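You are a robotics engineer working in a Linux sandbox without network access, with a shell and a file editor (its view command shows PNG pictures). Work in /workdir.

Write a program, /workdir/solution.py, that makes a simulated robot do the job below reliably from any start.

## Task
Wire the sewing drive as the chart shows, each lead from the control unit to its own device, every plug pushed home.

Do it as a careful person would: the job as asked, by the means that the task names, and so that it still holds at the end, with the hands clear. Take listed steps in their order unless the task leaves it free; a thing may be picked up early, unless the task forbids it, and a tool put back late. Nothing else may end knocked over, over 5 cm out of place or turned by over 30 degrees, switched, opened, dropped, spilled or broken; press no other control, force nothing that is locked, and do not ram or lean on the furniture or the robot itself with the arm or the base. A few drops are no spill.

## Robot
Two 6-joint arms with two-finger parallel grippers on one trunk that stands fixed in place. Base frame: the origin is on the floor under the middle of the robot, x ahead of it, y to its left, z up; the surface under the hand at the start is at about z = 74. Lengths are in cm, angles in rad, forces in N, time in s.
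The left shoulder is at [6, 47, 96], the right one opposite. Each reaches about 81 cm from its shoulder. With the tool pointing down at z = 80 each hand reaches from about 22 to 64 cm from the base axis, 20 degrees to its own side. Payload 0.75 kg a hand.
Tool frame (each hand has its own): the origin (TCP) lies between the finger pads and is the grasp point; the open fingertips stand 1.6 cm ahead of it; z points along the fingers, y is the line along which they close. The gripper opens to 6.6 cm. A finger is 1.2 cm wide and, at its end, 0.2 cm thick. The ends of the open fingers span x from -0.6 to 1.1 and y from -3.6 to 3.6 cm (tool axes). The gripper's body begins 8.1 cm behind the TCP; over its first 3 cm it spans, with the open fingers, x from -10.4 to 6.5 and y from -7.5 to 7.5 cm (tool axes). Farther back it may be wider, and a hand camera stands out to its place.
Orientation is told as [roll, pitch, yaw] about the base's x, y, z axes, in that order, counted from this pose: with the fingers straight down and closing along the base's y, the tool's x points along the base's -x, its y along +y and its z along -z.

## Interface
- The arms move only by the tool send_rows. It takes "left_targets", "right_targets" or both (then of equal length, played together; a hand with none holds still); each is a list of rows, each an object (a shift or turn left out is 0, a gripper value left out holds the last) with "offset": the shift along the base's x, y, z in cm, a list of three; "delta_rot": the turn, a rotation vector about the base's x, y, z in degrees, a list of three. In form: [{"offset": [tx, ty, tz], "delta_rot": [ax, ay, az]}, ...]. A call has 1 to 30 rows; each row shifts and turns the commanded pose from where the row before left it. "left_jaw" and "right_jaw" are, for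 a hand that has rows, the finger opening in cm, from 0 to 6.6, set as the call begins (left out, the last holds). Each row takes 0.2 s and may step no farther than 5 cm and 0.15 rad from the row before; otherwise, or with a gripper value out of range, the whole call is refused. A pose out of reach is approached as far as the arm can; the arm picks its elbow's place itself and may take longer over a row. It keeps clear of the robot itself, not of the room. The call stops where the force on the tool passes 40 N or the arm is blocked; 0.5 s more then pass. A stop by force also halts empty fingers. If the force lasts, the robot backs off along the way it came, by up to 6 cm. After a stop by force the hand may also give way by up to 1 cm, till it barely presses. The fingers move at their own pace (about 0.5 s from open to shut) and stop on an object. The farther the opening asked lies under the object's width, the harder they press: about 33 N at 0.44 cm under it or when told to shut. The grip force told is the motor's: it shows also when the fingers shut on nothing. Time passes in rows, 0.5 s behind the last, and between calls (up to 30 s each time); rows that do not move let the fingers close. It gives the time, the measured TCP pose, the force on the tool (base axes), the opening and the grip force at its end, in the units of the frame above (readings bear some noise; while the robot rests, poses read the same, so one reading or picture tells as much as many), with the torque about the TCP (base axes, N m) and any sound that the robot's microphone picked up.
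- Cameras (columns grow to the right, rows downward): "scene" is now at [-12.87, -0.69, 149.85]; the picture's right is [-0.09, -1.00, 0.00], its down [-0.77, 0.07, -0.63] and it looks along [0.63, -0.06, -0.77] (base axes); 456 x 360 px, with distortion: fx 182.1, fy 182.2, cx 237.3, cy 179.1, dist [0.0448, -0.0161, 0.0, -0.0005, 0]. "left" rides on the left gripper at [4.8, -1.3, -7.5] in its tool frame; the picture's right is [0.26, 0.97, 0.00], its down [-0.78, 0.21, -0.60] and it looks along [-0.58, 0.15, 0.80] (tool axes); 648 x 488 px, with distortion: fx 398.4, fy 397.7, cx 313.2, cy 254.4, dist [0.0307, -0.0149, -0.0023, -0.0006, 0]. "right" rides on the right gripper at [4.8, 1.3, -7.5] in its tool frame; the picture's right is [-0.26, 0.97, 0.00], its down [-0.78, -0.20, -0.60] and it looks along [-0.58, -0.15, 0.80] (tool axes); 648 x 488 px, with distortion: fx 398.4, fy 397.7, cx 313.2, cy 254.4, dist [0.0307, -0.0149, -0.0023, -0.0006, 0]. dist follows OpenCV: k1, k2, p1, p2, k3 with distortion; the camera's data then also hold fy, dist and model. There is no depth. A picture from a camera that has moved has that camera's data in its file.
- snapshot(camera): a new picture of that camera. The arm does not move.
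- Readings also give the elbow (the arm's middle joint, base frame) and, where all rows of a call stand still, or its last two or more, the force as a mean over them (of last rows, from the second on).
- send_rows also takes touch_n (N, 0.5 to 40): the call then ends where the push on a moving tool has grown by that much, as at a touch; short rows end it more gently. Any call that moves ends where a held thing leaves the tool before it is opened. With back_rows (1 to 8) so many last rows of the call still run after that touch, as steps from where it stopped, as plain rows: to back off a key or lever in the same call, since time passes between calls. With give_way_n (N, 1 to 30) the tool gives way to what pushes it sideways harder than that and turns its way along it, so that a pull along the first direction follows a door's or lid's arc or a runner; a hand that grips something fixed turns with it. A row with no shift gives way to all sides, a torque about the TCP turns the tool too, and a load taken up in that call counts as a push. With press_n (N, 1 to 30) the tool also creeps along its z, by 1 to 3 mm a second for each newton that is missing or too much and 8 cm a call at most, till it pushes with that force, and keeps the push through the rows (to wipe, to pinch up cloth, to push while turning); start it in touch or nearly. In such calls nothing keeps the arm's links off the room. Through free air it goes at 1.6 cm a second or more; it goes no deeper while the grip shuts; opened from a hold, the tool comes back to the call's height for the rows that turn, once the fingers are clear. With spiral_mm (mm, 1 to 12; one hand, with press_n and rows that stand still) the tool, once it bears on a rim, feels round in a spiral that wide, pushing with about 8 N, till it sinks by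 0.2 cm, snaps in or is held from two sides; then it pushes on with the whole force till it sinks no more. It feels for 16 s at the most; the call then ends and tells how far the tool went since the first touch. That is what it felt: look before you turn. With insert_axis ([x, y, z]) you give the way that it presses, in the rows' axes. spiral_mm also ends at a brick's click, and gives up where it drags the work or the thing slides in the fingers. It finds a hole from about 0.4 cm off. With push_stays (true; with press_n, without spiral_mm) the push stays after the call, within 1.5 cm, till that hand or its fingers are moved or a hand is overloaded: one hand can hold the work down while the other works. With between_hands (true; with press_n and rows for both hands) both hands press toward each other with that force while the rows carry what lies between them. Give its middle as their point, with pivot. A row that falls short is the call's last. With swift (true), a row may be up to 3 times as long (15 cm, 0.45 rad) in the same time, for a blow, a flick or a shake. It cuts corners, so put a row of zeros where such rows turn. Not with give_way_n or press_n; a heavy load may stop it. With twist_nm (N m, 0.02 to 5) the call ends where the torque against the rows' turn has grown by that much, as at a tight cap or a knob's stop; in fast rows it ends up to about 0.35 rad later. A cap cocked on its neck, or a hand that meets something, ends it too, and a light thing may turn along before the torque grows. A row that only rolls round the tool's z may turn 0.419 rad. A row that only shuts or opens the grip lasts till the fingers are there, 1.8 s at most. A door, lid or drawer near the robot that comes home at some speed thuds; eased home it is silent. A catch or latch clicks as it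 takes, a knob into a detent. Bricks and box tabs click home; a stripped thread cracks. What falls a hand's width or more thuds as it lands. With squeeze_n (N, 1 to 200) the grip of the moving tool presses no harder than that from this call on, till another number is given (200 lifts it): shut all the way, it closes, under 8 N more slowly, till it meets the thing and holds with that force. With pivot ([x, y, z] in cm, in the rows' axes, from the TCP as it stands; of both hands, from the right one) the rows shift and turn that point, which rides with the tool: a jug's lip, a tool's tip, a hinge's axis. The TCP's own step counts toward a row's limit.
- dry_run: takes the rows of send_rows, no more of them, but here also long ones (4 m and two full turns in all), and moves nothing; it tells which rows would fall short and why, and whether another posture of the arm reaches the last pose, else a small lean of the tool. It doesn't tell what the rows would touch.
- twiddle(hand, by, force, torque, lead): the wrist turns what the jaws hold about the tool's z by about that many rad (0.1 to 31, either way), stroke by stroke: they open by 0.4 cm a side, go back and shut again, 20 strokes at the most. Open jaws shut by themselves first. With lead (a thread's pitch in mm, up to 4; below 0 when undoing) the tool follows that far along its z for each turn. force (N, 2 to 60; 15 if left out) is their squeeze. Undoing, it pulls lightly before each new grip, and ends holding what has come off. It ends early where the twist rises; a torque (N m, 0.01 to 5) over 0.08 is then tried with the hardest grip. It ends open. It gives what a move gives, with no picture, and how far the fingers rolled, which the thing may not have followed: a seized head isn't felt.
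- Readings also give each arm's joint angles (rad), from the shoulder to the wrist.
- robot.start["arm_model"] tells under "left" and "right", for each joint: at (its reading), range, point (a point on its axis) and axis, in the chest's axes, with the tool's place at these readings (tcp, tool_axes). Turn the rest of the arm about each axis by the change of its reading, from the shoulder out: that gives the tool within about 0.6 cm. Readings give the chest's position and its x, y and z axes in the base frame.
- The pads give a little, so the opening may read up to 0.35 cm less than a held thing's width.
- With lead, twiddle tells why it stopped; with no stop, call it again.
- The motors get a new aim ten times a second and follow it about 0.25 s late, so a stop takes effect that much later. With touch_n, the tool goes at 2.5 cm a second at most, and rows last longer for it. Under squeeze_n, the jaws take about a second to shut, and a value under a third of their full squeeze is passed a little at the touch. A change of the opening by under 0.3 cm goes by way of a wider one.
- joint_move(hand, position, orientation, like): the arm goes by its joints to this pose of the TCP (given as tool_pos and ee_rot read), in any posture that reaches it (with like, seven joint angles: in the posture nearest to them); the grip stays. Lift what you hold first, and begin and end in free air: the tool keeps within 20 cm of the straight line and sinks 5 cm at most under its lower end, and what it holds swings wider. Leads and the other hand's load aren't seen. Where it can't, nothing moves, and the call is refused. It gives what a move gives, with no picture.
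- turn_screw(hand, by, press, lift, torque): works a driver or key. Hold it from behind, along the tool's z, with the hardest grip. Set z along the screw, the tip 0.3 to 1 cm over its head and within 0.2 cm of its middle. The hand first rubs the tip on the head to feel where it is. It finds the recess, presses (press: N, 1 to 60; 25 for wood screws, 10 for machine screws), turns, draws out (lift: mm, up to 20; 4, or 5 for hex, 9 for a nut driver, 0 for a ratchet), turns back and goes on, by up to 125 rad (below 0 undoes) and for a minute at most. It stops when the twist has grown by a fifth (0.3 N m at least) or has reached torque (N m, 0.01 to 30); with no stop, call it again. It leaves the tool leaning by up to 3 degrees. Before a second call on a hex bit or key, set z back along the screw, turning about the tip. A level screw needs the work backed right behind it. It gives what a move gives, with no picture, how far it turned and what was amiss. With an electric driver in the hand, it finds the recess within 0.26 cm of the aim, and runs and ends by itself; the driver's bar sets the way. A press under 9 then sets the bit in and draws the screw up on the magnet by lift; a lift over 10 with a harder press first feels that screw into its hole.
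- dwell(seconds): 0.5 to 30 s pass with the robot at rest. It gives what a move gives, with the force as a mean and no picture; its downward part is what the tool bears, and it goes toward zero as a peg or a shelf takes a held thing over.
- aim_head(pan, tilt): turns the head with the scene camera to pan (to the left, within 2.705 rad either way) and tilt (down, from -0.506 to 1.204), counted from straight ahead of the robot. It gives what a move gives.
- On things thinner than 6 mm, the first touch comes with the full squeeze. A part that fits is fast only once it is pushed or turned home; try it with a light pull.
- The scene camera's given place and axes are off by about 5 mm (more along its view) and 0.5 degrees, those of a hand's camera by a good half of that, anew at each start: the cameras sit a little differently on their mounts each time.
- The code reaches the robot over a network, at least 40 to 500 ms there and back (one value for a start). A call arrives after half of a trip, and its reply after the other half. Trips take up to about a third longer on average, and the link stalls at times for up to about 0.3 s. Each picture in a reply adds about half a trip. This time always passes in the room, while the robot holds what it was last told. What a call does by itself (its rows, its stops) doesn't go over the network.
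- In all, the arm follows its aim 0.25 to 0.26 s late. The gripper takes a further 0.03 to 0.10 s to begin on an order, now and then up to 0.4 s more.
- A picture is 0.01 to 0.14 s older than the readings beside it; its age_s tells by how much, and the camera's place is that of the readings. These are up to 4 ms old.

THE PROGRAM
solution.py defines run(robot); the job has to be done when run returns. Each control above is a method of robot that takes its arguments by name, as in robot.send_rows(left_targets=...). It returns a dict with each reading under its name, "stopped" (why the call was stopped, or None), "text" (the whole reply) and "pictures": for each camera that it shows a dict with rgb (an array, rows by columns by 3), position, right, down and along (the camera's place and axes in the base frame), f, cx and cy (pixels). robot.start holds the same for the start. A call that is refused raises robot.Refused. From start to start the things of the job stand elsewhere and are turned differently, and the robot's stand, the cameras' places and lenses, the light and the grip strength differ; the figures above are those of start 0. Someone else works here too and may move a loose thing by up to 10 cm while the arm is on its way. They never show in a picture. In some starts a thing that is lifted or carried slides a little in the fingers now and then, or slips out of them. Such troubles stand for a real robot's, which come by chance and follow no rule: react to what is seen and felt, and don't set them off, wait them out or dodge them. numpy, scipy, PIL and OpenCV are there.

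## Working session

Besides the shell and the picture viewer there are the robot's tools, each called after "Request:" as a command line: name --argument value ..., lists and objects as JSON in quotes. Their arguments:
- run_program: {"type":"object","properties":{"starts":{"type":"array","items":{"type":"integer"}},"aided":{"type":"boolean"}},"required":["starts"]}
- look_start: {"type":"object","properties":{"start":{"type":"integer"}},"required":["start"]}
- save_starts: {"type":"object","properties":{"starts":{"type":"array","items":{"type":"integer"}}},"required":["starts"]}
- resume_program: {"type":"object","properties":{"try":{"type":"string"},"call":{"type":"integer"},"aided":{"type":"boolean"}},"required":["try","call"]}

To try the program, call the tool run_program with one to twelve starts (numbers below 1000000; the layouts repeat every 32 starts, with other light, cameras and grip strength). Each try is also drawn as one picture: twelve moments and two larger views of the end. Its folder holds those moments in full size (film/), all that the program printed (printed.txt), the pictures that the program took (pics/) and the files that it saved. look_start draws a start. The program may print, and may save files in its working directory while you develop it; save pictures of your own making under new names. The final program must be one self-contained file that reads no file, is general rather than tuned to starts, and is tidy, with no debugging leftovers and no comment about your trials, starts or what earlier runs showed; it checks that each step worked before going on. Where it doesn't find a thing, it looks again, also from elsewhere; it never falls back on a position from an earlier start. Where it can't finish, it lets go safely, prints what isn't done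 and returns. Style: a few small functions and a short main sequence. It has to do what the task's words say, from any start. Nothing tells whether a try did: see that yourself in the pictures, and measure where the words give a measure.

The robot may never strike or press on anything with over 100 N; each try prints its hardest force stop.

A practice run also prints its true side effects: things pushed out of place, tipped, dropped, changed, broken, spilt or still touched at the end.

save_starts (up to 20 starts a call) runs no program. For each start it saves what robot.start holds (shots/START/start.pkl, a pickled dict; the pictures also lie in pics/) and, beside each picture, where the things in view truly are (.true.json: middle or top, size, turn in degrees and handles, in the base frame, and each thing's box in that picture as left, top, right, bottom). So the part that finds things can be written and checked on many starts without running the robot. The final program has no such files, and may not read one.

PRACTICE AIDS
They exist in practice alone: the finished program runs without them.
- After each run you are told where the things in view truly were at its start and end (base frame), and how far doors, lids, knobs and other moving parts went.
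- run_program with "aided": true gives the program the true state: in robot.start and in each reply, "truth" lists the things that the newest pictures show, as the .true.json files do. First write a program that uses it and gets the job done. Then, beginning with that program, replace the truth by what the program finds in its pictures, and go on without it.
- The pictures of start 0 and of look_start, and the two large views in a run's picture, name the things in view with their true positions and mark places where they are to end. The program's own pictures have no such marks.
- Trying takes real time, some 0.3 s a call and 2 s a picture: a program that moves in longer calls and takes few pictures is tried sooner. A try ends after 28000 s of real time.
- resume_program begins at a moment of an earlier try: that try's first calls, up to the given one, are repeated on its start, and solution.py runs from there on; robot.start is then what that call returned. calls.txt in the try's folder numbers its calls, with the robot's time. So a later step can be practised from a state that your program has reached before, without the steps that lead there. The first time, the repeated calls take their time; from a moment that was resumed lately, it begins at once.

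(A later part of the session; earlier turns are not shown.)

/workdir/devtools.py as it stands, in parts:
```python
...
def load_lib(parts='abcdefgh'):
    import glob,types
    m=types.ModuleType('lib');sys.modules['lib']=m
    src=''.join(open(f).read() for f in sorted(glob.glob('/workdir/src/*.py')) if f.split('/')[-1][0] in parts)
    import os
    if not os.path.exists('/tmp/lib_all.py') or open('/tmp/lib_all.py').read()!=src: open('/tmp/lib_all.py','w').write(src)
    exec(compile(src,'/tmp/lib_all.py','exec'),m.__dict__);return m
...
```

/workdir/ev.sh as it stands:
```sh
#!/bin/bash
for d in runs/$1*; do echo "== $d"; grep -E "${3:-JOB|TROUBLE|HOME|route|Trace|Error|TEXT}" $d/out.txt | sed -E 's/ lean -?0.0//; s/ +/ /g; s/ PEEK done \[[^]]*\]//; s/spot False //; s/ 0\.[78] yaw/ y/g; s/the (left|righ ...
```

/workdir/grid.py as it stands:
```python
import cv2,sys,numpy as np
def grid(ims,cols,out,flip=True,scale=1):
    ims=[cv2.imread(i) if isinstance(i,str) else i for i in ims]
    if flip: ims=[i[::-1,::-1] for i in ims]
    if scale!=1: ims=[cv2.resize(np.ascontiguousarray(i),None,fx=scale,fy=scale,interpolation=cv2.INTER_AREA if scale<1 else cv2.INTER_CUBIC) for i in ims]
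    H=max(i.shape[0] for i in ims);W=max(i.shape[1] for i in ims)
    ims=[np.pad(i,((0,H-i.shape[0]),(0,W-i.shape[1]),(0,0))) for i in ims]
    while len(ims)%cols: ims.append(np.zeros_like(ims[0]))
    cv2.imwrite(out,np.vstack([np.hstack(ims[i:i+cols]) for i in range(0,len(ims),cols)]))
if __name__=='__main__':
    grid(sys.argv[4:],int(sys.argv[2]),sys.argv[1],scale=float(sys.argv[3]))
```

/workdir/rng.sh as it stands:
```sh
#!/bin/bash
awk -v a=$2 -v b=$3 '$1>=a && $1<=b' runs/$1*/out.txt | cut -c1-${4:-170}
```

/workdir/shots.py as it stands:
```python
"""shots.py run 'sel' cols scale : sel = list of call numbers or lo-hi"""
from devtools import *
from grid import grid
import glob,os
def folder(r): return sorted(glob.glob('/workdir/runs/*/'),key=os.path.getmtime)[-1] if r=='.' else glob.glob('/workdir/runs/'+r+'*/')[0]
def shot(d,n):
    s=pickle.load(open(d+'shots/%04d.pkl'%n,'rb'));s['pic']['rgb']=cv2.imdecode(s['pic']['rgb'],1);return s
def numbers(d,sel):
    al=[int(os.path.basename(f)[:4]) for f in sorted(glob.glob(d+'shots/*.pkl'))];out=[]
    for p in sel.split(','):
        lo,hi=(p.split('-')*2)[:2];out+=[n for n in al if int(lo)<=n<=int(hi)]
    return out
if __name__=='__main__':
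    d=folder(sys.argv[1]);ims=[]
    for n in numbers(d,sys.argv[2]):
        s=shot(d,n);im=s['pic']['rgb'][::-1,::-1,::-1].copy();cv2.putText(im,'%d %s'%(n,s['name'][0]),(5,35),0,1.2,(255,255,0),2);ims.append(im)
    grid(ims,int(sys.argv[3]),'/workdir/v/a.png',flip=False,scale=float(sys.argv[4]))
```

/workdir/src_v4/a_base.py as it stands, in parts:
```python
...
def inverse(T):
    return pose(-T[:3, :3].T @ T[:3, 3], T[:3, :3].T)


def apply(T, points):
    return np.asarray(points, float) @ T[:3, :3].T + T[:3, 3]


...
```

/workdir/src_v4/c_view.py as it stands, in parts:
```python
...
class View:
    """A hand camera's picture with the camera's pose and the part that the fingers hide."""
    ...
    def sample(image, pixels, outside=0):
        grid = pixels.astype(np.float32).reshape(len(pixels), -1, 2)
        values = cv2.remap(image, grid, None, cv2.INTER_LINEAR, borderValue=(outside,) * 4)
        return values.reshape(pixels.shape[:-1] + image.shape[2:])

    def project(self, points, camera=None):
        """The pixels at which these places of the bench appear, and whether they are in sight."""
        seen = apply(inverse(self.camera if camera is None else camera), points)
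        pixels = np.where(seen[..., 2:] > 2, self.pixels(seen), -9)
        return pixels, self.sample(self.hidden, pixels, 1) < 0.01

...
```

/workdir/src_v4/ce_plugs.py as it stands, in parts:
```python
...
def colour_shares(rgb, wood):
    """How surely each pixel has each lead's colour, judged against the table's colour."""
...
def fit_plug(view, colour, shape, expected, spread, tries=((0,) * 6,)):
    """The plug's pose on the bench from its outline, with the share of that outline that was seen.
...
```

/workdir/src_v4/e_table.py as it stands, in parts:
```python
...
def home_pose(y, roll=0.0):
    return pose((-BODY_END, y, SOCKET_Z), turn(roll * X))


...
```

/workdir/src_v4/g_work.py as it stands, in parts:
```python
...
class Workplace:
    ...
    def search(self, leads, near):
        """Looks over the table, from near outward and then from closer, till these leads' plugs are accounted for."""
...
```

View /workdir/runs/021_start6/film.png

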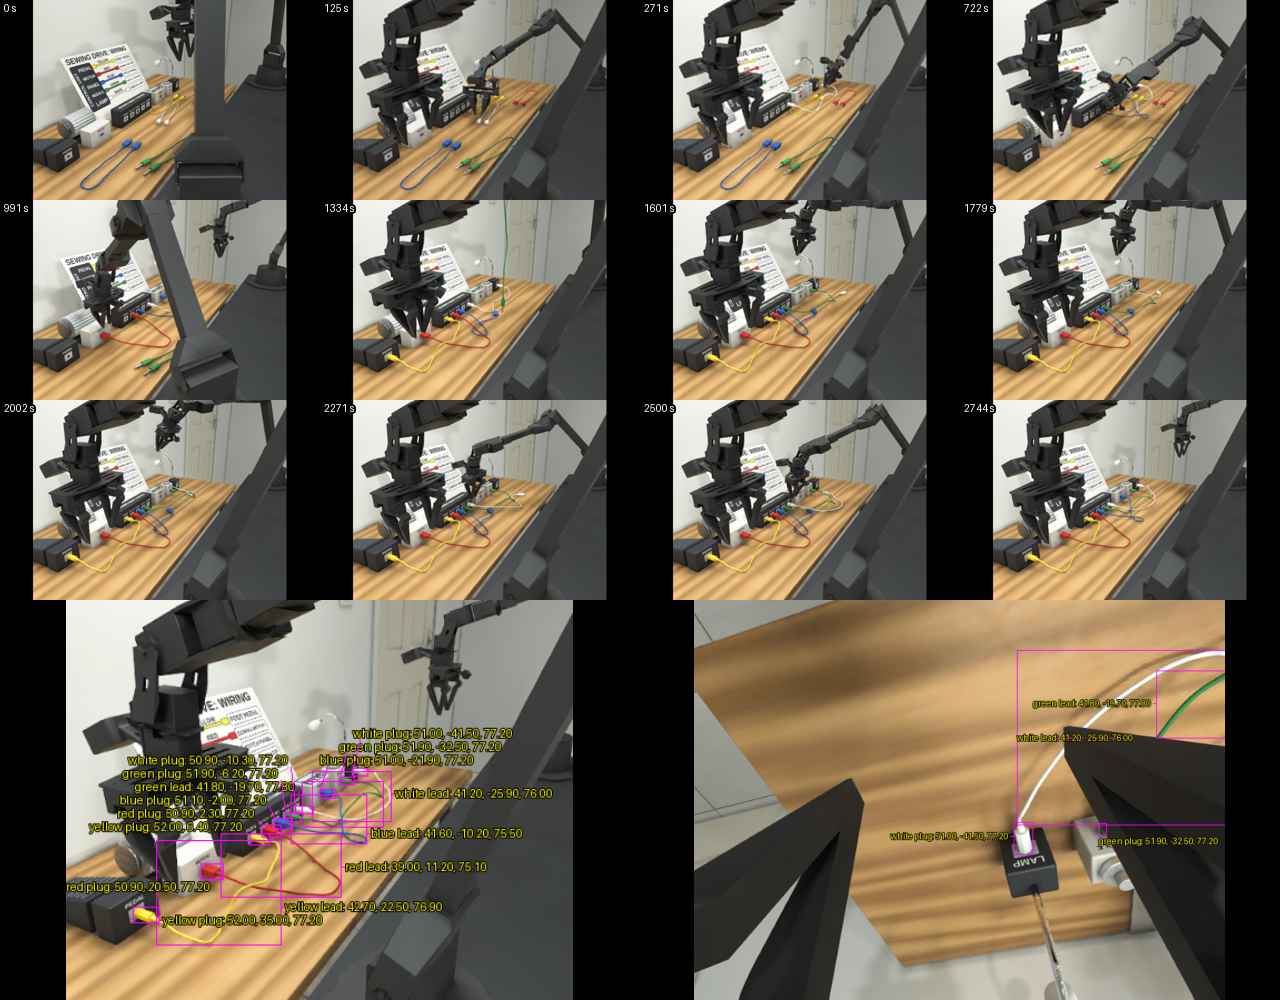

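```bash
cd /workdir && grep "home fit white -39" runs/021_start6/out.txt | sed -E 's/ +/ /g' | cut -c1-150; ./rng.sh 021_start6 109 263 150 | grep -E "hold fit|at rim|push" | awk 'NR<28' | sed -E 's/ +/ /g'
```

```text
299 home fit white -39.50 0.49 [ 0.01 -0.02 -0.01 4.3 -0.91 -0.39] vs truth [ 0.08 -0.11 -0.01] pitch 0.1 yaw 0.6
768 home fit white -39.50 0.36 [-0.04 0.14 -0.06 -5.58 0.92 -2.86] vs truth [ 0.03 0.04 -0.06] pitch 0.8 yaw 0.1
884 home fit white -39.50 0.61 [ 0.04 -0.01 0. 3.73 -2.19 0.64] vs truth [ 0.12 -0.01 0. ] pitch -1.2 yaw 0.6
889 home fit white -39.50 0.38 [-0.01 0.14 -0.1 -6.49 0.58 -0.88] vs truth [ 0.07 0.14 -0.1 ] pitch 1.5 yaw -0.9
1086 home fit white -39.50 0.64 [-0.02 0.02 -0.11 -8.03 -0.65 0.21] vs truth [-1.05 0.08 -0.17] pitch -2.6 yaw -8.2
1227 home fit white -39.50 0.56 [ 0.01 -0.04 0.01 2.08 -1.04 -0.12] vs truth [ 1. -0.36 -0.01] pitch -0.0 yaw 0.9
1232 home fit white -39.50 0.35 [-0.06 0.17 -0.07 -6.18 0.55 -1.94] vs truth [ 0.92 -0.16 -0.09] pitch 1.4 yaw -1.0
1326 home fit white -39.50 0.58 [ 0.07 0.06 -0.1 -7.81 0.16 -0.29] vs truth [ 0.95 -0.18 -0.12] pitch 1.1 yaw -0.3
1331 home fit white -39.50 0.44 [ 0.09 0.11 -0.22 -8.51 0.21 0.09] vs truth [ 0.97 -0.13 -0.24] pitch 1.2 yaw 0.1
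1400 home fit white -39.50 0.43 [ 0.12 0.11 -0.2 -8.18 0.16 0.03] vs truth [ 1.01 -0.14 -0.2 ] pitch 0.2 yaw 0.0
120 hold fit True 0.34 [ 0.86 0.04 -0.19 -0.16 5.61 0.48] vs truth [ 0.31 1.11 -0.84] pitch 12.8 yaw 40.3 1.33
123 hold fit True 0.45 [-0.13 -0. 0.02 -0.01 5.19 -0.01] vs truth [ 0.46 0.91 -0.69] pitch 12.9 yaw 34.0 1.33
130 at rim [ 0.09 -0.01 -0.04 -0.09 -0.03 0.35] room 0.42 [-7.2 1.5 3.8]
131 push 2.00 [-0.36 -0.15 0.17 0.15 -0.22 -0.6 ] [-7.2 0.6 5. ] None False
132 push 2.00 [ 0.19 -0.24 0.23 0.09 -0.5 -0.78] [-10.9 1.4 5.1] None False
133 push 2.00 [ 0.24 -0.1 -0.04 0.07 0.13 -0.27] [-18.2 1.6 5.8] None False
134 push 3.20 [ 0.24 -0.09 -0.07 0.08 0.19 -0.15] [-19.7 1.3 6.7] None False
135 push 5.70 [ 0.26 -0.07 -0.09 0.1 0.3 -0.27] [-18.4 -0.7 5.6] None False
136 push 7.70 [ 0.28 -0.02 -0.12 0.1 0.3 -0.16] [-18.9 -2.7 7.7] None False
137 push 9.72 [ 0.32 0.05 -0.16 0.32 0.25 -0.37] [-22.2 -1.5 5.5] None False
138 push 11.20 [ 0.34 0.08 -0.17 0.3 0.42 -0.56] [-27.5 -0.2 4.9] None False
139 push 13.19 [ 0.36 0.11 -0.17 0.26 0.49 -0.7 ] [-29.2 0.5 4.9] None False
140 push 15.17 [ 0.42 0.14 -0.16 0.44 0.5 -0.99] [-31.1 -0.4 6.2] None False
141 push 16.13 [ 0.44 0.16 -0.19 0.31 0.42 -1.02] [-31.4 -0.8 5. ] None False
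142 push 18.10 [ 0.57 0.17 -0.18 0.33 0.52 -1.48] [-33.9 0.5 5.8] None False
143 push 17.26 [ 0.66 0.13 -0.19 0.36 0.39 -1.8 ] [-37.5 0.8 6.1] None False
145 hold fit True 0.48 [ 0.13 -0.03 -0.35 -0.3 -13.49 -0.11] vs truth [ 1.49 0.62 -0.83] pitch -9.6 yaw -1.5 1.33
152 hold fit True 0.47 [-0. -0. -0. -0.02 0.03 0.03] vs truth [ 0.43 1.38 -1.27] pitch 8.7 yaw 35.5 1.33
159 at rim [ 0.02 0.12 -0.01 0.03 0. 0.5 ] room 0.65 [-9.1 1.7 3.2]
160 push 2.00 [-0.45 -0.01 0.15 0.12 -0.35 -0.29] [-9.5 2.6 4. ] None False
161 push 2.00 [ 0.17 -0.12 0.32 -0.02 -0.64 -0.82] [-9.9 2.3 3.2] None False
162 push 2.00 [ 0.5 -0.16 0.25 0.13 -0.25 -0.71] [-12.7 1.2 5. ] None False
163 push 2.00 [ 0.53 -0.11 0.01 0.17 0.14 -0.66] [-18.7 1.8 5.5] None False
164 push 3.74 [ 0.53 -0.12 -0. 0.19 0.42 -0.43] [-20.7 1.9 7.5] None False
165 push 6.21 [ 0.54 -0.12 -0.01 0.2 0.54 -0.44] [-18.8 -0.3 5.4] None False
166 push 8.52 [ 0.55 -0.12 -0.02 0.2 0.54 -0.44] [-27. 0.2 6.8] None False
167 push 10.77 [ 0.57 -0.12 -0.04 0.21 0.59 -0.61] [-34.7 0.9 7.1] None False
```

```bash
cd /workdir && cat mont.py; python mont.py 3 021_start6:299 021_start6:768 021_start6:889 021_start6:1331 021_start6:120 021_start6:103
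```

```text
"""mont.py run:n run:n ... -> v/a.png"""
from shots import *
ims=[]
for a in sys.argv[2:]:
    run,n=a.split(':');s=pickle.load(open(folder(run)+'shots/%04d.pkl'%int(n),'rb'))
    im=cv2.imdecode(s['pic']['rgb'],1)[::-1,::-1,::-1].copy();cv2.putText(im,a,(5,25),0,0.8,(255,255,255),2);ims.append(im)
c=int(sys.argv[1])
while len(ims)%c: ims.append(ims[0]*0)
im=np.vstack([np.hstack(ims[i:i+c]) for i in range(0,len(ims),c)])
k=min(1,1500/im.shape[1]);cv2.imwrite('v/a.png',cv2.resize(im,None,fx=k,fy=k,interpolation=cv2.INTER_AREA))
```

View /workdir/v/a.png

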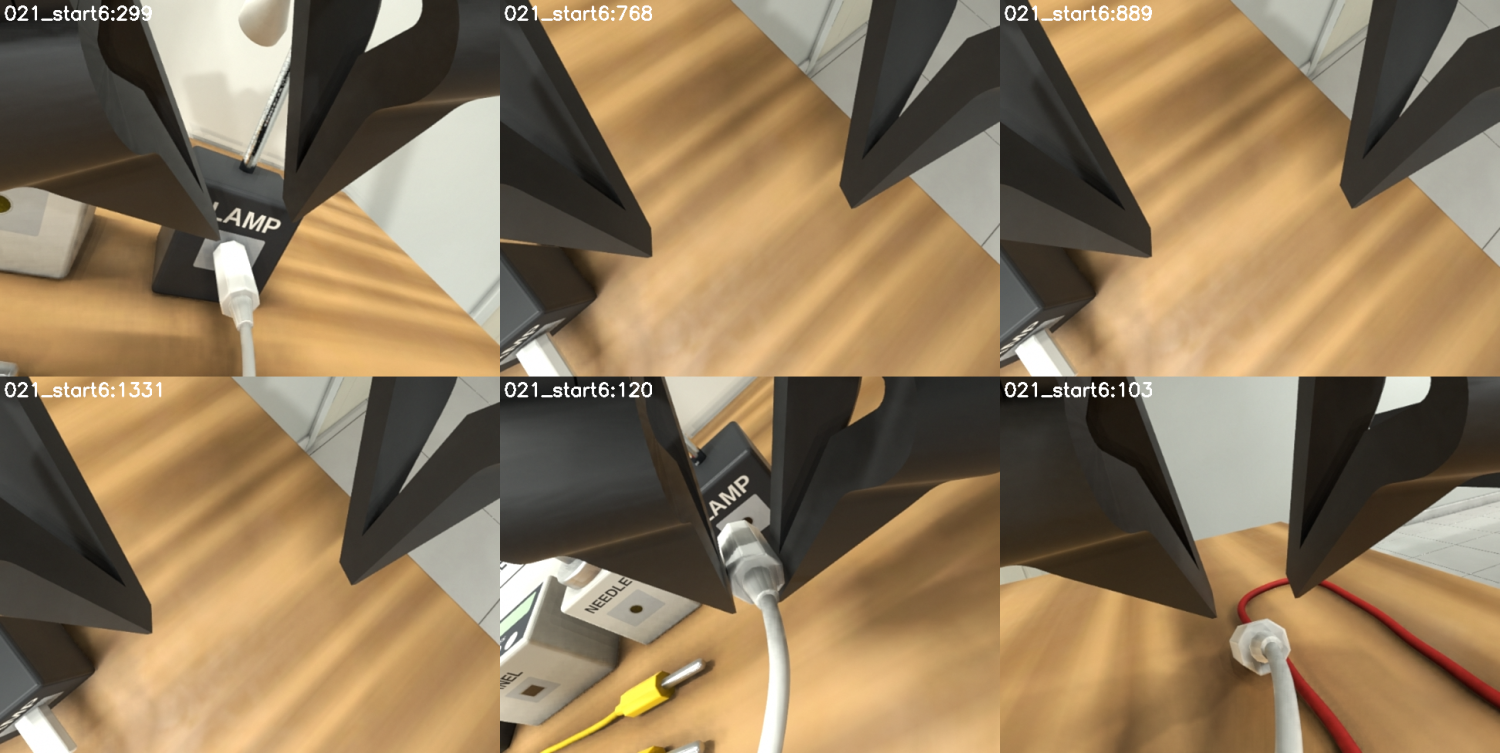

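```bash
cd /workdir && (./rng.sh 021_start6 414 424 200; ./rng.sh 021_start0 374 395 170;  ./rng.sh 021_start0 990 997 170) | sed -E 's/ +/ /g; s/the force on the tool passed its limit/F/; s/\(the readings.*//' | grep -v "plugs \["; python mont.py 3 021_start6:416 021_start0:376 021_start0:385 021_start0:395 021_start0:318 021_start0:335 2>&1 | tail -1
```

```text
414 look left True (-17.5 5.9 16.5 yaw -179) jump [-0. -0.02 0.02 0.03 0.02 -0.07] rt 1121
414 JOB right yellow cost 14.8 grasp 4.1 -0.10 pitch 20 lean 0.0 from (-4.2 -28.8 0.8 yaw -90) spot (-12.0 8.1 0.8 yaw 59) to None
417 look right True (-4.9 -28.2 3.5 yaw 91) jump [ 0.01 -0.02 -0.04 0.13 -0.14 -0.04] rt 1140
417 hover fit 0.77 [ 0.07 0.09 0.02 -0.34 0.2 -4.97] vs truth [0. 0.04 0.07] pitch -0.3 yaw 0.0
417 ends 1.00 0.43
421 TEXT stopped in row 1 (right hand): F at 42 N 
421 TROUBLE the right arm fell short: stopped in row 1 (right hand): F at 42 N 
374 look left True (-10.4 29.9 18.3 yaw 179) jump [ 0.02 -0.04 0.11 0. -0.02 -0.1 ] rt 1260
374 CHECKPOINT cpu 67
374 JOB left red cost 0.1 grasp 0.1 -0.10 pitch 20 lean -0.0 from (-9.6 30.3 0.7 yaw 40) spot False to 22.50
376 look left True (-10.3 29.7 4.6 yaw -141) jump [ 0.01 -0.04 -0. -0.12 0.07 -0.02] rt 1268
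376 propped 0.28 0.53
376 hover fit 0.53 [ 0.6 0.44 0.22 -18.41 -4.94 -6.07] vs truth [ 0.55 0.62 -0.75] pitch 18.5 yaw 29.9
376 ends 1.00 0.65
380 down [-0.15 0.21 -0.15 0.25 0.37 0.25]
381 width 1.29
381 put down (-9.0 32.9 0.7 yaw 90) 0.85
386 TEXT stopped in row 3 (left hand): F at 40 N 
386 TROUBLE the left arm fell short: stopped in row 3 (left hand): F at 40 N 
392 TEXT stopped in row 3 (left hand): F at 41 N 
392 TROUBLE outside the left arm fell short: stopped in row 3 (left hand): F at 41 N 
392 CHECKPOINT cpu 69
393 TEXT stopped in row 3 (left hand): F at 40 N 
393 TROUBLE outside the left arm fell short: stopped in row 3 (left hand): F at 40 N 
393 CHECKPOINT cpu 69
395 look left True (-14.7 31.3 20.8 yaw -179) jump [-0.02 -0.02 0.02 0.02 0.02 0.1 ] rt 1360
395 JOB left red cost 6.0 grasp 2.4 -0.55 pitch 40 lean 0.0 from (-1.5 4.2 3.2 yaw 0) spot (-10.0 38.0 0.7 yaw 91) to 4.20
993 look right False (-2.5 -20.3 7.6 yaw 176) jump [ 0.02 0.01 0.02 0.01 0.04 -0.08] rt 3704
993 home fit blue -20.00 0.86 [-0.06 -0.1 0.08 0.41 1.23 3.54] vs truth [-0.01 0.01 0.09] pitch 2.2 yaw -0.4
994 HOME blue -20.00 PEEK done [ 9. 7. -9.] b(-1.4 -20.1 3.2 y4 t89)
995 TEXT heard: pop | stopped in row 6 (right hand): F at 40 N 
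995 TROUBLE outside the right arm fell short: stopped in row 6 (right hand): F at 40 N 
997 look right True (-9.9 -37.3 14.1 yaw 179) jump [0.01 0.02 0.03 0.26 0.03 0.01] rt 3720
997 home fit white -39.50 0.64 [-0.05 0.07 -0.02 -1.03 -0.75 -0.87] vs truth [ 0.03 -0.03 -0.01] pitch -1.8 yaw 0.1
FileNotFoundError: [Errno 2] No such file or directory: '/workdir/runs/021_start6/shots/0416.pkl'
```

```bash
cd /workdir && python mont.py 3 021_start6:417 021_start0:376 021_start0:395 021_start0:993 021_start0:319 021_start0:335 2>&1 | tail -1; ls runs/021_start0/shots | tr '\n' ' ' | grep -o "03[12345][0-9]" | tr '\n' ' '
```

```text
FileNotFoundError: [Errno 2] No such file or directory: '/workdir/runs/021_start0/shots/0319.pkl'
0313 0316 0320 0333 0335 0354 0358 
```

```bash
cd /workdir && python mont.py 3 021_start6:417 021_start0:376 021_start0:395 021_start0:993 021_start0:320 021_start0:335 2>&1 | tail -1
```

```text
(no output)
```

View /workdir/v/a.png

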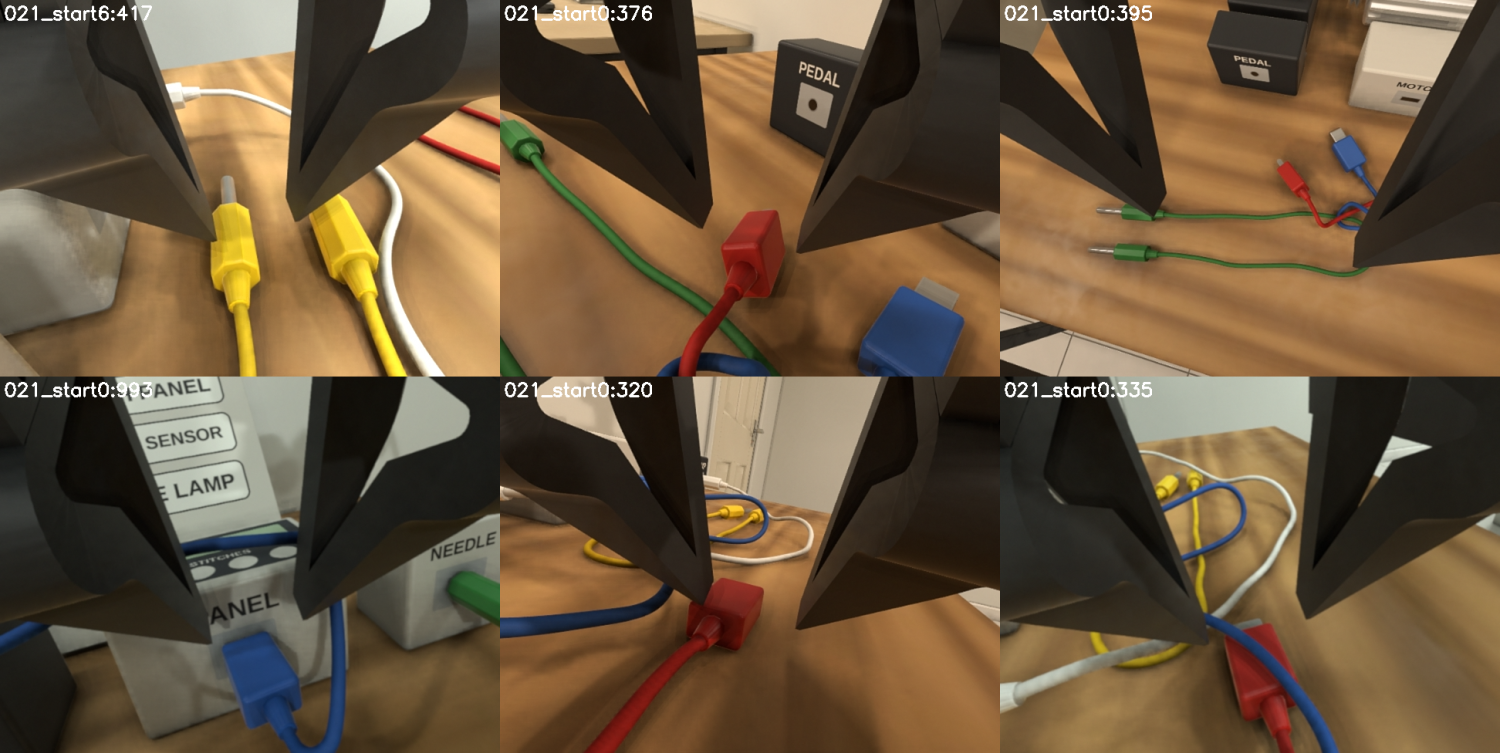

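```bash
cd /workdir && cat > t31.py <<'E'
import re,glob,sys,numpy as np
rows=[]
for d in sorted(glob.glob('runs/%s*'%sys.argv[1])):
    job='';seq=[]
    def flush():
        global seq
        if seq:
            n,f,x,F,st,sn=seq[-1]
            rows.append((sn and not st,job,d[-7:],n,f,x,F,sum(s[4] for s in seq),len(seq),max(s[1] for s in seq)))
        seq=[]
    for l in open(d+'/out.txt'):
        m=re.match(r'(\d+)\s+push ([\d.]+) \[\s*([-\d.]+)[^\]]*\] \[\s*([-\d.]+)[^\]]*\] (\w+) (\w+)',l)
        if m: seq.append((int(m[1]),float(m[2]),float(m[3]),float(m[4]),m[5]=='stopped',m[6]=='True'));continue
        if 'TEXT' in l: continue
        flush()
        m=re.search(r'JOB (\w+) (\w+) cost \S+ grasp \S+ (\S+) pitch (\S+).* to (\S+)',l)
        if m: job=(m[2],m[3],m[4],m[5])
for c in ('yellow','green','red','blue','white'):
    r=[x for x in rows if x[0] and x[1][0]==c]
    if r: print(c,len(r),'force',np.percentile([x[9] for x in r],[0,50,90,100]).round(),'off',np.percentile([x[5] for x in r],[0,10,50,90,100]).round(2),'F',np.percentile([-x[6] for x in r],[0,50,100]).round(),'steps',np.median([x[8] for x in r]))
for x in rows:
    if not x[0]: print(*x[1],*x[2:])
E
python t31.py 021
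```

```text
yellow 14 force [ 7.  9. 12. 12.] off [-0.1  -0.06 -0.02  0.07  0.08] F [12. 19. 24.] steps 19.0
green 15 force [ 6. 10. 11. 12.] off [-0.14 -0.06  0.    0.05  0.1 ] F [13. 20. 26.] steps 18.0
red 12 force [ 5.  9. 12. 14.] off [-0.22 -0.15 -0.12  0.01  0.03] F [11. 21. 26.] steps 9.0
blue 32 force [ 5.  7. 11. 16.] off [-0.22 -0.17 -0.1  -0.05 -0.02] F [ 8. 20. 25.] steps 9.0
white 22 force [ 2.  7.  9. 10.] off [-0.13 -0.07 -0.    0.1   0.22] F [ 5. 18. 24.] steps 8.0
white -0.10 10 -8.40 _start0 138 9.61 0.04 3.2 4 19 16.64
red -0.55 40 4.20 _start0 439 10.51 -0.99 -12.3 0 5 10.51
green -0.10 0 -4.20 _start0 712 12.44 -0.66 1.6 4 23 16.77
yellow -0.10 0 8.40 _start1 326 6.38 -0.19 1.5 4 24 15.38
yellow -0.10 0 8.40 _start1 387 25.46 -0.15 -18.2 1 28 25.46
yellow -0.10 0 8.40 _start1 439 14.79 -0.17 6.7 4 36 23.79
green -0.10 28 -4.20 _start1 773 9.85 0.03 1.4 4 13 18.85
green -0.55 35 -4.20 _start1 824 24.12 0.03 7.4 2 15 24.12
green -0.10 0 -30.50 _start4 614 5.3 -0.09 9.3 4 28 14.3
green -0.10 0 -30.50 _start4 674 25.12 -0.45 -20.4 0 23 25.12
green -0.10 0 -30.50 _start4 716 11.94 -0.35 -1.3 4 26 20.94
green -0.10 0 -30.50 _start4 760 15.19 -2.38 9.2 3 16 15.19
white -0.55 10 -39.50 _start6 143 17.26 0.66 -37.5 0 13 18.1
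white -0.55 10 -39.50 _start6 168 12.74 0.7 -25.2 0 9 12.74
white -0.55 10 -39.50 _start6 193 11.1 0.6 -27.8 0 8 11.1
white -0.55 10 -39.50 _start6 215 4.5 0.61 -21.2 0 5 4.5
white -0.55 10 -39.50 _start6 235 2.0 0.61 -17.9 0 3 2.0
white -0.55 10 -39.50 _start6 256 2.0 0.6 -16.1 0 3 2.0
white -0.10 28 -8.40 _start6 951 9.93 -0.81 1.3 2 12 10.52
yellow -0.10 0 37.00 _start7 422 2.89 -0.21 2.4 4 21 11.89
blue -0.10 0 -20.00 _start9 113 8.85 -0.42 -4.5 4 19 14.87
blue -0.10 0 -20.00 _start9 153 14.6 -0.58 -4.3 4 18 14.6
blue -0.10 0 -20.00 _start9 185 25.88 -0.49 -20.6 0 15 25.88
blue -0.10 0 -20.00 _start9 214 8.35 -0.47 -2.6 4 14 17.35
blue -0.10 0 -20.00 _start9 248 10.3 -1.2 -26.0 0 6 10.3
```

```bash
cd /workdir && ./ev.sh 021_start9 120 'JOB|TROUBLE|HOME' | head -48
```

```text
== runs/021_start9
35 JOB left blue cost 24.4 grasp 16.0 -0.10 pitch 20 from (-8.5 20.4 y -80) spot (-18.0 12.0 y 180) to None
50 JOB left blue cost 23.3 grasp 13.0 -0.10 pitch 20 from (-16.8 11.3 y -120) spot (-18.0 12.0 y 180) to None
69 JOB right blue cost 17.4 grasp 17.3 -0.10 pitch 0 from (-16.3 10.4 y -130) spot (-14.5 4.0 y 102) to -20.00
253 TROUBLE the blue plug sits too awkwardly in the fingers
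262 JOB right blue cost 15.8 grasp 15.7 -0.10 pitch 0 from (-16.0 -1.6 y 119) spot (-14.5 4.0 y 102) to -20.00
300 HOME blue -20.00 b(-13.7 -3.6 1.3 y29 t94) b(-1.5 -20.0 3.3 y-180 t88)
304 JOB right blue cost 17.9 grasp 6.0 -0.10 pitch 0 side from (-13.6 -3.6 1.0 yaw 70) spot (-16.5 -0.0 y 90) to None
318 JOB right blue cost 14.2 grasp 0.3 -0.10 pitch 10 side from (-17.2 0.3 1.0 yaw 59) spot (-15.0 4.0 y 150) to None
333 JOB right blue cost 0.7 grasp 0.6 -0.10 pitch 0 from (-1.5 -20.0 3.2 yaw 0) spot (-14.5 4.0 y 102) to -20.00
379 HOME blue -20.00 b(-13.7 -4.5 1.0 y32 t90) b(-1.5 -20.0 3.2 y-180 t89)
383 JOB right blue cost 24.4 grasp 12.9 -2.35 pitch 10 crossed side from (-13.8 -4.5 1.0 yaw 29) spot (-18.0 -2.0 y 119)
398 JOB right blue cost 0.5 grasp 0.5 -0.10 pitch 10 from (-14.2 0.6 y 29) to 0.00
405 TROUBLE the fingers did not close on the blue plug alone
411 JOB right blue cost 5.2 grasp 5.2 -0.55 pitch 20 crossed from (-14.4 0.5 y 20) to 0.00
418 TROUBLE the fingers did not close on the blue plug alone
424 JOB right blue cost 5.6 grasp 5.6 0.35 pitch 10 from (-14.5 0.9 y 29) to 0.00
431 TROUBLE the fingers did not close on the blue plug alone
437 JOB right blue cost 7.8 grasp 7.6 -0.95 pitch 0 from (-14.7 0.9 y 29) to 0.00
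451 JOB right blue cost 0.8 grasp 0.6 -0.10 pitch 0 from (-1.5 -20.0 3.2 yaw 0) spot (-12.0 -48.0 y -96) to -20.00
498 HOME blue -20.00 b(-2.3 -35.4 1.6 y-58 t68) b(-1.5 -20.0 3.2 y-180 t90)
504 JOB right blue cost 12.5 grasp 4.3 -0.95 pitch -14 back from (-1.9 -35.7 y -10) spot (-18.0 -4.0 y 119) to None
519 JOB right blue cost 14.3 grasp 0.5 -0.10 pitch 10 back side from (-19.3 -4.2 1.0 yaw -19) spot (-12.0 -0.0 y 90) to 
534 JOB right blue cost 4.3 grasp 4.3 0.35 pitch 10 from (-16.2 -5.7 y -140) to 0.00
542 TROUBLE the fingers did not close on the blue plug alone
549 JOB right blue cost 6.9 grasp 6.3 -0.10 pitch 0 from (-16.0 -5.5 y -140) to 0.00
557 TROUBLE the fingers did not close on the blue plug alone
564 JOB right blue cost 9.7 grasp 9.7 -0.55 pitch 10 from (-16.2 -5.5 y -140) to 0.00
572 TROUBLE the fingers did not close on the blue plug alone
579 JOB right blue cost 0.7 grasp 0.6 -0.10 pitch 0 from (-1.5 -20.0 3.2 yaw 0) spot (-14.5 2.0 y 104) to -20.00
626 HOME blue -20.00 b(-12.3 -4.0 1.6 y31 t68) b(-1.4 -20.0 3.2 y-180 t90)
628 JOB right blue cost 16.0 grasp 4.4 0.35 pitch 10 back side from (-12.1 -4.2 1.0 yaw 160) spot (-18.0 -4.0 y 119) to 
641 JOB right blue cost 0.2 grasp 0.2 -0.10 pitch 20 from (-18.7 -4.0 y 170) to 0.00
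649 TROUBLE the fingers did not close on the blue plug alone
656 JOB right blue cost 2.4 grasp 2.4 -0.55 pitch 28 from (-18.6 -4.0 y 160) to 0.00
663 TROUBLE the fingers did not close on the blue plug alone
670 JOB right blue cost 4.8 grasp 4.8 0.35 pitch 10 from (-18.6 -3.7 y 160) to 0.00
678 TROUBLE the fingers did not close on the blue plug alone
685 JOB right blue cost 7.5 grasp 7.3 -0.95 pitch 35 from (-18.6 -3.6 y 160) to 0.00
692 TROUBLE the fingers did not close on the blue plug alone
699 JOB right blue cost 0.7 grasp 0.6 -0.10 pitch 0 from (-1.5 -20.0 3.2 yaw 0) spot (-14.5 2.0 y 104) to -20.00
747 HOME blue -20.00 b(-14.9 -6.0 1.3 y-142 t83) b(-1.5 -20.0 3.2 y-180 t89)
753 JOB right blue cost 16.7 grasp 16.5 -0.95 pitch 0 crossed from (-15.1 -6.1 y 59) to 0.00
755 TROUBLE the blue plug is no longer where it was seen
761 JOB right blue cost 0.7 grasp 0.6 -0.10 pitch 0 from (-1.5 -20.0 3.2 yaw 0) spot (-14.5 0.0 y 105) to -20.00
809 HOME blue -20.00 b(-13.8 -5.8 1.6 y8 t90) b(-1.4 -20.0 3.2 y-180 t90)
811 JOB right blue cost 13.5 grasp 13.5 -0.95 pitch 20 from (-13.8 -6.0 y 10) to 0.00
825 JOB right blue cost 0.3 grasp 0.3 -0.10 pitch 10 from (-16.0 -2.2 y 29) to 0.00
```

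```bash
cd /workdir && grep -E "width|hover fit|down \[" runs/021_start9/out.txt | awk '$1>=395 && $1<=700' | sed -E 's/ +/ /g' | cut -c1-150 | grep -B2 -E "width" | awk '{printf "%s | ", $0; if ($2=="width") print ""}' | sed -E 's/hover fit/hf/; s/\[[^]]*\] vs truth//' | cut -c1-170; python mont.py 3 021_start9:400 021_start9:413 021_start9:536 021_start9:643 021_start9:658 021_start9:35
```

```text
400 hf 0.63  [-0.09 -0.04 0.16] pitch 0.5 yaw -0.0 | 404 down [ 0.1 0.21 0.22 0.47 -0.35 0.18] | 405 width 2.22 | 
413 hf 0.53  [-0.09 0.06 0.17] pitch -2.7 yaw 0.1 | 417 down [ 0.16 0.31 0.23 0.56 -0.36 0.07] | 418 width 2.24 | 
426 hf 0.64  [-0.06 -0.05 0.14] pitch 1.0 yaw -0.5 | 430 down [ 0.21 0.28 0.26 0.45 -0.39 -0.14] | 431 width 2.23 | 
439 hf 0.64  [-0.07 0.03 0.27] pitch 2.1 yaw -0.2 | 443 down [ 0.16 0.28 0.2 0.38 -0.29 -0.01] | 444 width 1.29 | 
453 hf 0.90  [ 0.29 -0.01 0.05] pitch -0.4 yaw 0.0 | 457 down [ 0.23 0.02 0.29 0.06 -0.39 -0.03] | 458 width 1.91 | 
506 hf 0.56  [-0.67 0.3 -1.63] pitch -0.6 yaw 40.0 | 510 down [-0.4 0.02 -0.07 -0.16 0.6 0.14] | 511 width 1.31 | 
522 hf 0.82  [0.02 0.04 0. ] pitch -1.1 yaw 10.0 | 526 down [-0.17 -0.02 -0.02 -0.21 0.19 -0.3 ] | 527 width 1.31 | 
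537 hf 0.62  [0.49 0.09 0.29] pitch 0.1 yaw -0.0 | 541 down [-0.11 -0.1 0.03 -0.5 0.17 -0.42] | 542 width 2.29 | 
552 hf 0.65  [ 0.5 -0.01 0.36] pitch -0.4 yaw -0.4 | 556 down [-0.12 -0.05 -0.03 -0.02 0.1 0.03] | 557 width 2.23 | 
567 hf 0.60  [0.54 0.1 0.17] pitch 2.1 yaw 0.2 | 571 down [-0.04 -0.2 -0.08 -0.17 0.36 -0.39] | 572 width 2.28 | 
581 hf 0.87  [ 0.31 -0.03 0.04] pitch 0.3 yaw 0.0 | 585 down [-0.05 -0.04 0. -0.07 0.01 0.1 ] | 586 width 1.92 | 
630 hf 0.53  [ 0.24 -0.56 -0.47] pitch -14.3 yaw 43.5 | 634 down [ 0.18 0.21 0.22 0.37 -0.3 0.01] | 635 width 1.90 | 
644 hf 0.61  [0.44 0.07 0.1 ] pitch 1.5 yaw 1.0 | 648 down [-0.05 -0.04 -0.06 0.22 -0.01 -0.07] | 649 width 2.28 | 
658 hf 0.56  [ 0.3 0.03 -0.03] pitch 2.4 yaw 0.9 | 662 down [ 0.16 0.25 0.12 0.53 -0.56 0.11] | 663 width 2.27 | 
673 hf 0.60  [0.54 0.02 0.21] pitch 4.3 yaw -0.2 | 677 down [ 0.04 -0.01 0.03 0.03 -0.1 0.05] | 678 width 2.28 | 
687 hf 0.51  [ 1.58 -0.04 0.26] pitch 1.6 yaw 0.2 | 691 down [ 0.19 0.01 -0.04 0.1 -0.53 0.13] | 692 width 0.54 | Traceback (most recent call last):
  File "/workdir/mont.py", line 5, in <module>
    run,n=a.split(':');s=pickle.load(open(folder(run)+'shots/%04d.pkl'%int(n),'rb'))
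                                     ~~~~^^^^^^^^^^^^^^^^^^^^^^^^^^^^^^^^^^^^^^^^^^
FileNotFoundError: [Errno 2] No such file or directory: '/workdir/runs/021_start9/shots/0536.pkl'
```

```bash
cd /workdir && python mont.py 3 021_start9:400 021_start9:413 021_start9:537 021_start9:644 021_start9:658 021_start9:35
```

```text
(no output)
```

View /workdir/v/a.png

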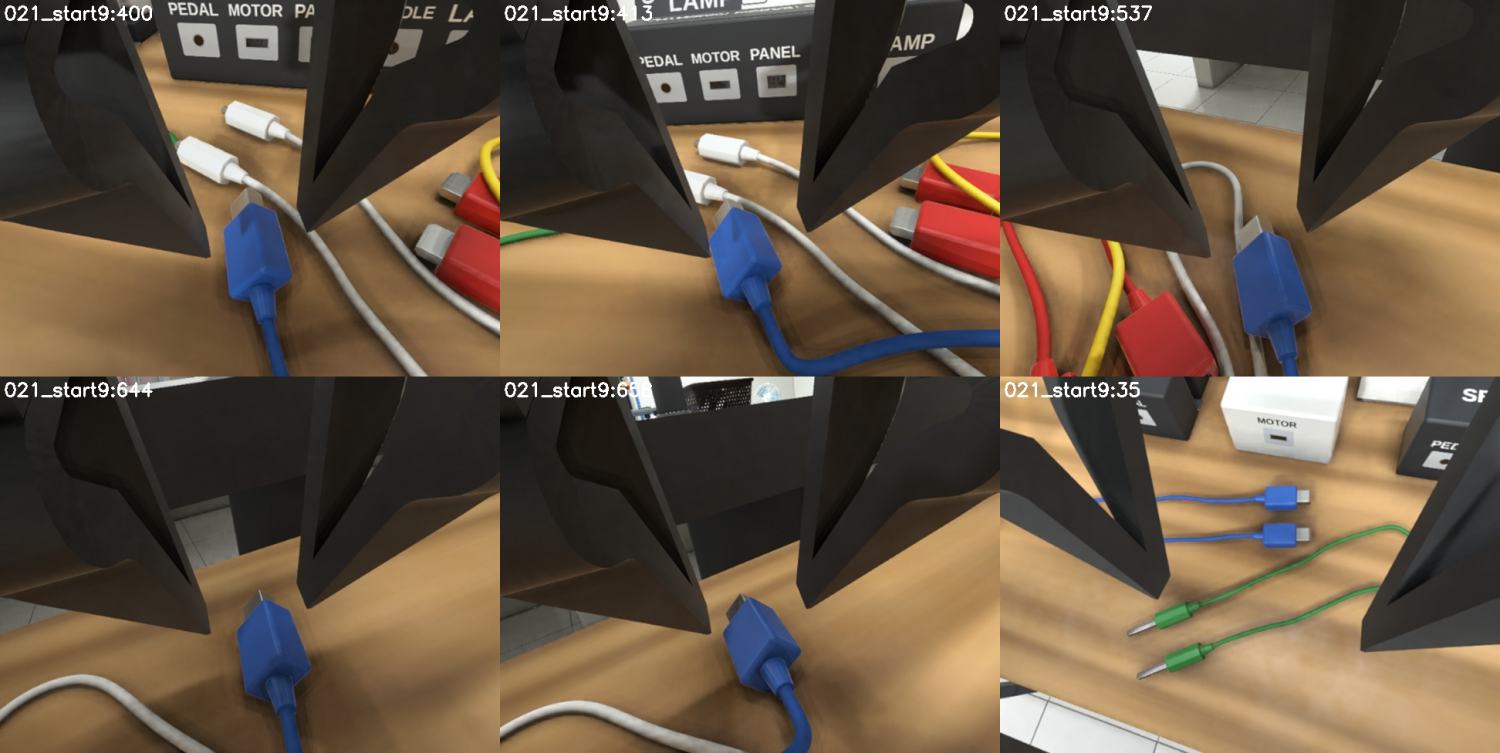

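```bash
cd /workdir && cat shots.py | head -40; grep -h "hold fit" runs/021_*/out.txt | awk '{print $5}' | sort -n | awk '{a[NR]=$1} END{print NR, a[1],a[2],a[3],a[5],a[10],a[int(NR*.1)],a[int(NR/2)]}'; for d in runs/021_*; do awk '/JOB/{c=$4;al=$9;p=$11} /hold fit/{k=c" "al; s[k]+=$5;n[k]++} END{for(k in s) print k,s[k],n[k]}' $d/out.txt; done | awk '{k=$1" "$2;s[k]+=$3;n[k]+=$4} END{for(k in s) printf "%s %.2f %d; ", k,s[k]/n[k],n[k]}'; grep -h width runs/021_*/out.txt | awk '{print $3}' | sort -n | uniq -c | awk '{printf "%s:%s ",$2,$1}'
```

```text
"""shots.py run 'sel' cols scale : sel = list of call numbers or lo-hi"""
from devtools import *
from grid import grid
import glob,os
def folder(r): return sorted(glob.glob('/workdir/runs/*/'),key=os.path.getmtime)[-1] if r=='.' else glob.glob('/workdir/runs/'+r+'*/')[0]
def shot(d,n):
    s=pickle.load(open(d+'shots/%04d.pkl'%n,'rb'));s['pic']['rgb']=cv2.imdecode(s['pic']['rgb'],1);return s
def numbers(d,sel):
    al=[int(os.path.basename(f)[:4]) for f in sorted(glob.glob(d+'shots/*.pkl'))];out=[]
    for p in sel.split(','):
        lo,hi=(p.split('-')*2)[:2];out+=[n for n in al if int(lo)<=n<=int(hi)]
    return out
if __name__=='__main__':
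    d=folder(sys.argv[1]);ims=[]
    for n in numbers(d,sys.argv[2]):
        s=shot(d,n);im=s['pic']['rgb'][::-1,::-1,::-1].copy();cv2.putText(im,'%d %s'%(n,s['name'][0]),(5,35),0,1.2,(255,255,0),2);ims.append(im)
    grid(ims,int(sys.argv[3]),'/workdir/v/a.png',flip=False,scale=float(sys.argv[4]))
289 0.22 0.23 0.34 0.43 0.49 0.59 0.81
red 0.35 0.83 5; red -0.55 0.84 10; white -0.55 0.58 21; blue 0.35 0.83 2; green -0.55 0.85 4; white 0.35 0.70 2; yellow -0.55 0.89 6; blue -0.55 0.83 6; red -0.10 0.88 16; white -0.10 0.72 46; white -0.95 0.68 3; green 0.35 0.82 2; yellow 0.35 0.75 2; green -0.10 0.77 40; yellow -0.95 0.85 2; yellow -0.10 0.78 28; blue -0.10 0.83 89; blue -0.95 0.63 5; 0.00:2 0.17:1 0.47:1 0.50:1 0.54:1 0.55:1 0.61:1 1.27:3 1.28:1 1.29:6 1.30:8 1.31:5 1.32:2 1.33:2 1.34:1 1.35:7 1.36:10 1.37:13 1.38:7 1.39:14 1.40:8 1.41:3 1.42:2 1.43:1 1.44:4 1.46:1 1.86:3 1.87:4 1.88:6 1.89:17 1.90:9 1.91:7 1.92:7 1.93:3 1.94:2 1.95:3 1.96:2 1.97:1 2.01:1 2.22:1 2.23:2 2.24:1 2.27:1 2.28:3 2.29:1 
```

```bash
cd /workdir && cat > t32.py <<'E'
from shots import *
L=load_lib();L.note=lambda *a:None
COL=['yellow','red','blue','green','white']
res={}
for d in sorted(glob.glob('/workdir/runs/021_start[01346]/')+glob.glob('/workdir/runs/021_start10/')):
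  for f in sorted(glob.glob(d+'shots/*.pkl'))[12:]:
    s=shot(d,int(f[-8:-4]))
    if s['opening']<6 or s['bench'] is None or s['wood'] is None: continue
    if 'start6' in d and s['n']>970: continue
    v=L.View(s['pic'],s['camera'],s['mount'],s['opening']);v.shares=None
    for c,col in zip(L.CIRCUITS,COL):
      if col not in sys.argv[1:]: continue
      for y in (c.unit_y,c.device.y):
        home=L.home_pose(y);sh=L.SHAPES[c.kind]
        px,shown=v.project(L.apply(home,sh.body))
        dist=np.linalg.norm(v.camera[:3,3]-home[:3,3])
        if shown.mean()<0.9 or dist>26: continue
        if v.shares is None: v.shares=L.colour_shares(v.rgb,s['wood'])
        there=any(t['name']==col+' plug' and np.linalg.norm(L.apply(L.inverse(s['bench']),t['centre'])-[-1.2,y,3.2])<1.2 for t in s['truth'])
        seen=L.fit_plug(v,col,sh,home,(1.0,0.08,0.08,0.3 if sh.round else 0.05,0.05,0.05),[(-o,0,0,0,0,0) for o in np.arange(0,sh.tip,0.6)])
        g=L.gap(seen.pose,home)
        inner=v.sample(v.shares[col],v.project(L.apply(home,np.array([(x,0,0) for x in np.linspace(-2,0.5,12)])))[0]).mean()
        res.setdefault((col,there),[]).append((seen.score,np.linalg.norm(g[1:3]),g[0],inner,dist))
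for k,r in sorted(res.items()):
    r=np.array(r);print(k,len(r),'score',np.percentile(r[:,0],[0,5,25,50,75,95,100]).round(2),'inner',np.percentile(r[:,3],[0,5,50,95,100]).round(2),'x',np.percentile(r[r[:,0]>.4,2],[0,5,50,95,100]).round(2) if k[1] else '')
E
time python t32.py white green blue red yellow
```

```text
('blue', False) 14 score [0. 0. 0. 0. 0. 0. 0.] inner [0. 0. 0. 0. 0.] x 
('blue', True) 24 score [0.66 0.73 0.78 0.79 0.85 0.9  0.95] inner [1. 1. 1. 1. 1.] x [-0.15 -0.14 -0.07 -0.04  0.01]
('green', False) 8 score [0. 0. 0. 0. 0. 0. 0.] inner [0. 0. 0. 0. 0.] x 
('green', True) 17 score [0.79 0.8  0.81 0.85 0.86 0.88 0.88] inner [1. 1. 1. 1. 1.] x [-0.04 -0.04 -0.01  0.14  0.15]
('red', False) 5 score [0. 0. 0. 0. 0. 0. 0.] inner [0. 0. 0. 0. 0.] x 
('red', True) 18 score [0.79 0.79 0.83 0.87 0.92 0.95 0.95] inner [1. 1. 1. 1. 1.] x [-0.18 -0.17 -0.12  0.02  0.03]
('white', False) 3 score [0.05 0.05 0.05 0.05 0.06 0.06 0.06] inner [0.   0.   0.   0.04 0.05] x 
('white', True) 30 score [0.59 0.62 0.65 0.8  0.86 0.91 0.95] inner [1. 1. 1. 1. 1.] x [-0.17 -0.15 -0.1  -0.01  0.13]
('yellow', False) 4 score [0. 0. 0. 0. 0. 0. 0.] inner [0. 0. 0. 0. 0.] x 
('yellow', True) 18 score [0.78 0.82 0.86 0.88 0.92 0.95 0.96] inner [0.82 0.9  1.   1.   1.  ] x [-1.2  -0.31 -0.11  0.11  0.12]
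real	0m52.345s
user	0m48.801s
sys	0m2.909s
```

```bash
cd /workdir && cat > t33.py <<'E'
import re,glob,sys,numpy as np
R={}
for d in sorted(glob.glob('runs/%s*'%sys.argv[1])):
    seq=[]
    for l in open(d+'/out.txt'):
        m=re.search(r'JOB (\w+) (\w+)',l)
        if m: c=m[2]
        if 'at rim' in l: seq=[]
        m=re.match(r'(\d+)\s+push ([\d.]+) \[\s*([-\d.]+)[^\]]*\] \[\s*([-\d.]+)[^\]]*\] (\w+) (\w+)',l)
        if m:
            seq.append((float(m[2]),float(m[3])))
            if m[6]=='True' and len(seq)>4: R.setdefault(c,[]).append(seq[-5:])
for c,r in R.items():
    r=np.array(r);print(c,len(r),'force',np.median(r[:,:,0],0).round(1),'off',np.median(r[:,:,1],0).round(2))
E
python t33.py 021; grep -h "home fit" runs/021_*/out.txt | sed -E 's/\[ +/[/g' | awk '$6>0.4{x=substr($7,2)+0; if (x<-0.2) print $1,$4,$5,$6,x, $15,$16}'
```

```text
white 22 force [2.  3.9 5.3 6.2 6.6] off [-0.4  -0.35 -0.3  -0.18 -0.  ]
blue 32 force [2.8 4.3 6.  6.6 6.3] off [-0.52 -0.47 -0.43 -0.26 -0.1 ]
red 12 force [4.4 6.2 7.2 8.5 8.4] off [-0.54 -0.48 -0.43 -0.33 -0.12]
green 15 force [7.5 6.4 7.6 7.4 7.6] off [-0.44 -0.38 -0.22 -0.14  0.  ]
yellow 14 force [7.4 7.2 6.8 6.5 6.9] off [-0.48 -0.29 -0.2  -0.12 -0.02]
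473 yellow 8.40 0.67 -1.19 [0.01 0.08
475 yellow 8.40 0.91 -1.2 [0. -0.
731 blue 0.00 0.90 -0.24 [-0.09 0.05
262 blue 0.00 0.79 -0.28 [-0.81 -3.88
266 blue 0.00 0.62 -0.26 [-0.79 -3.9
```

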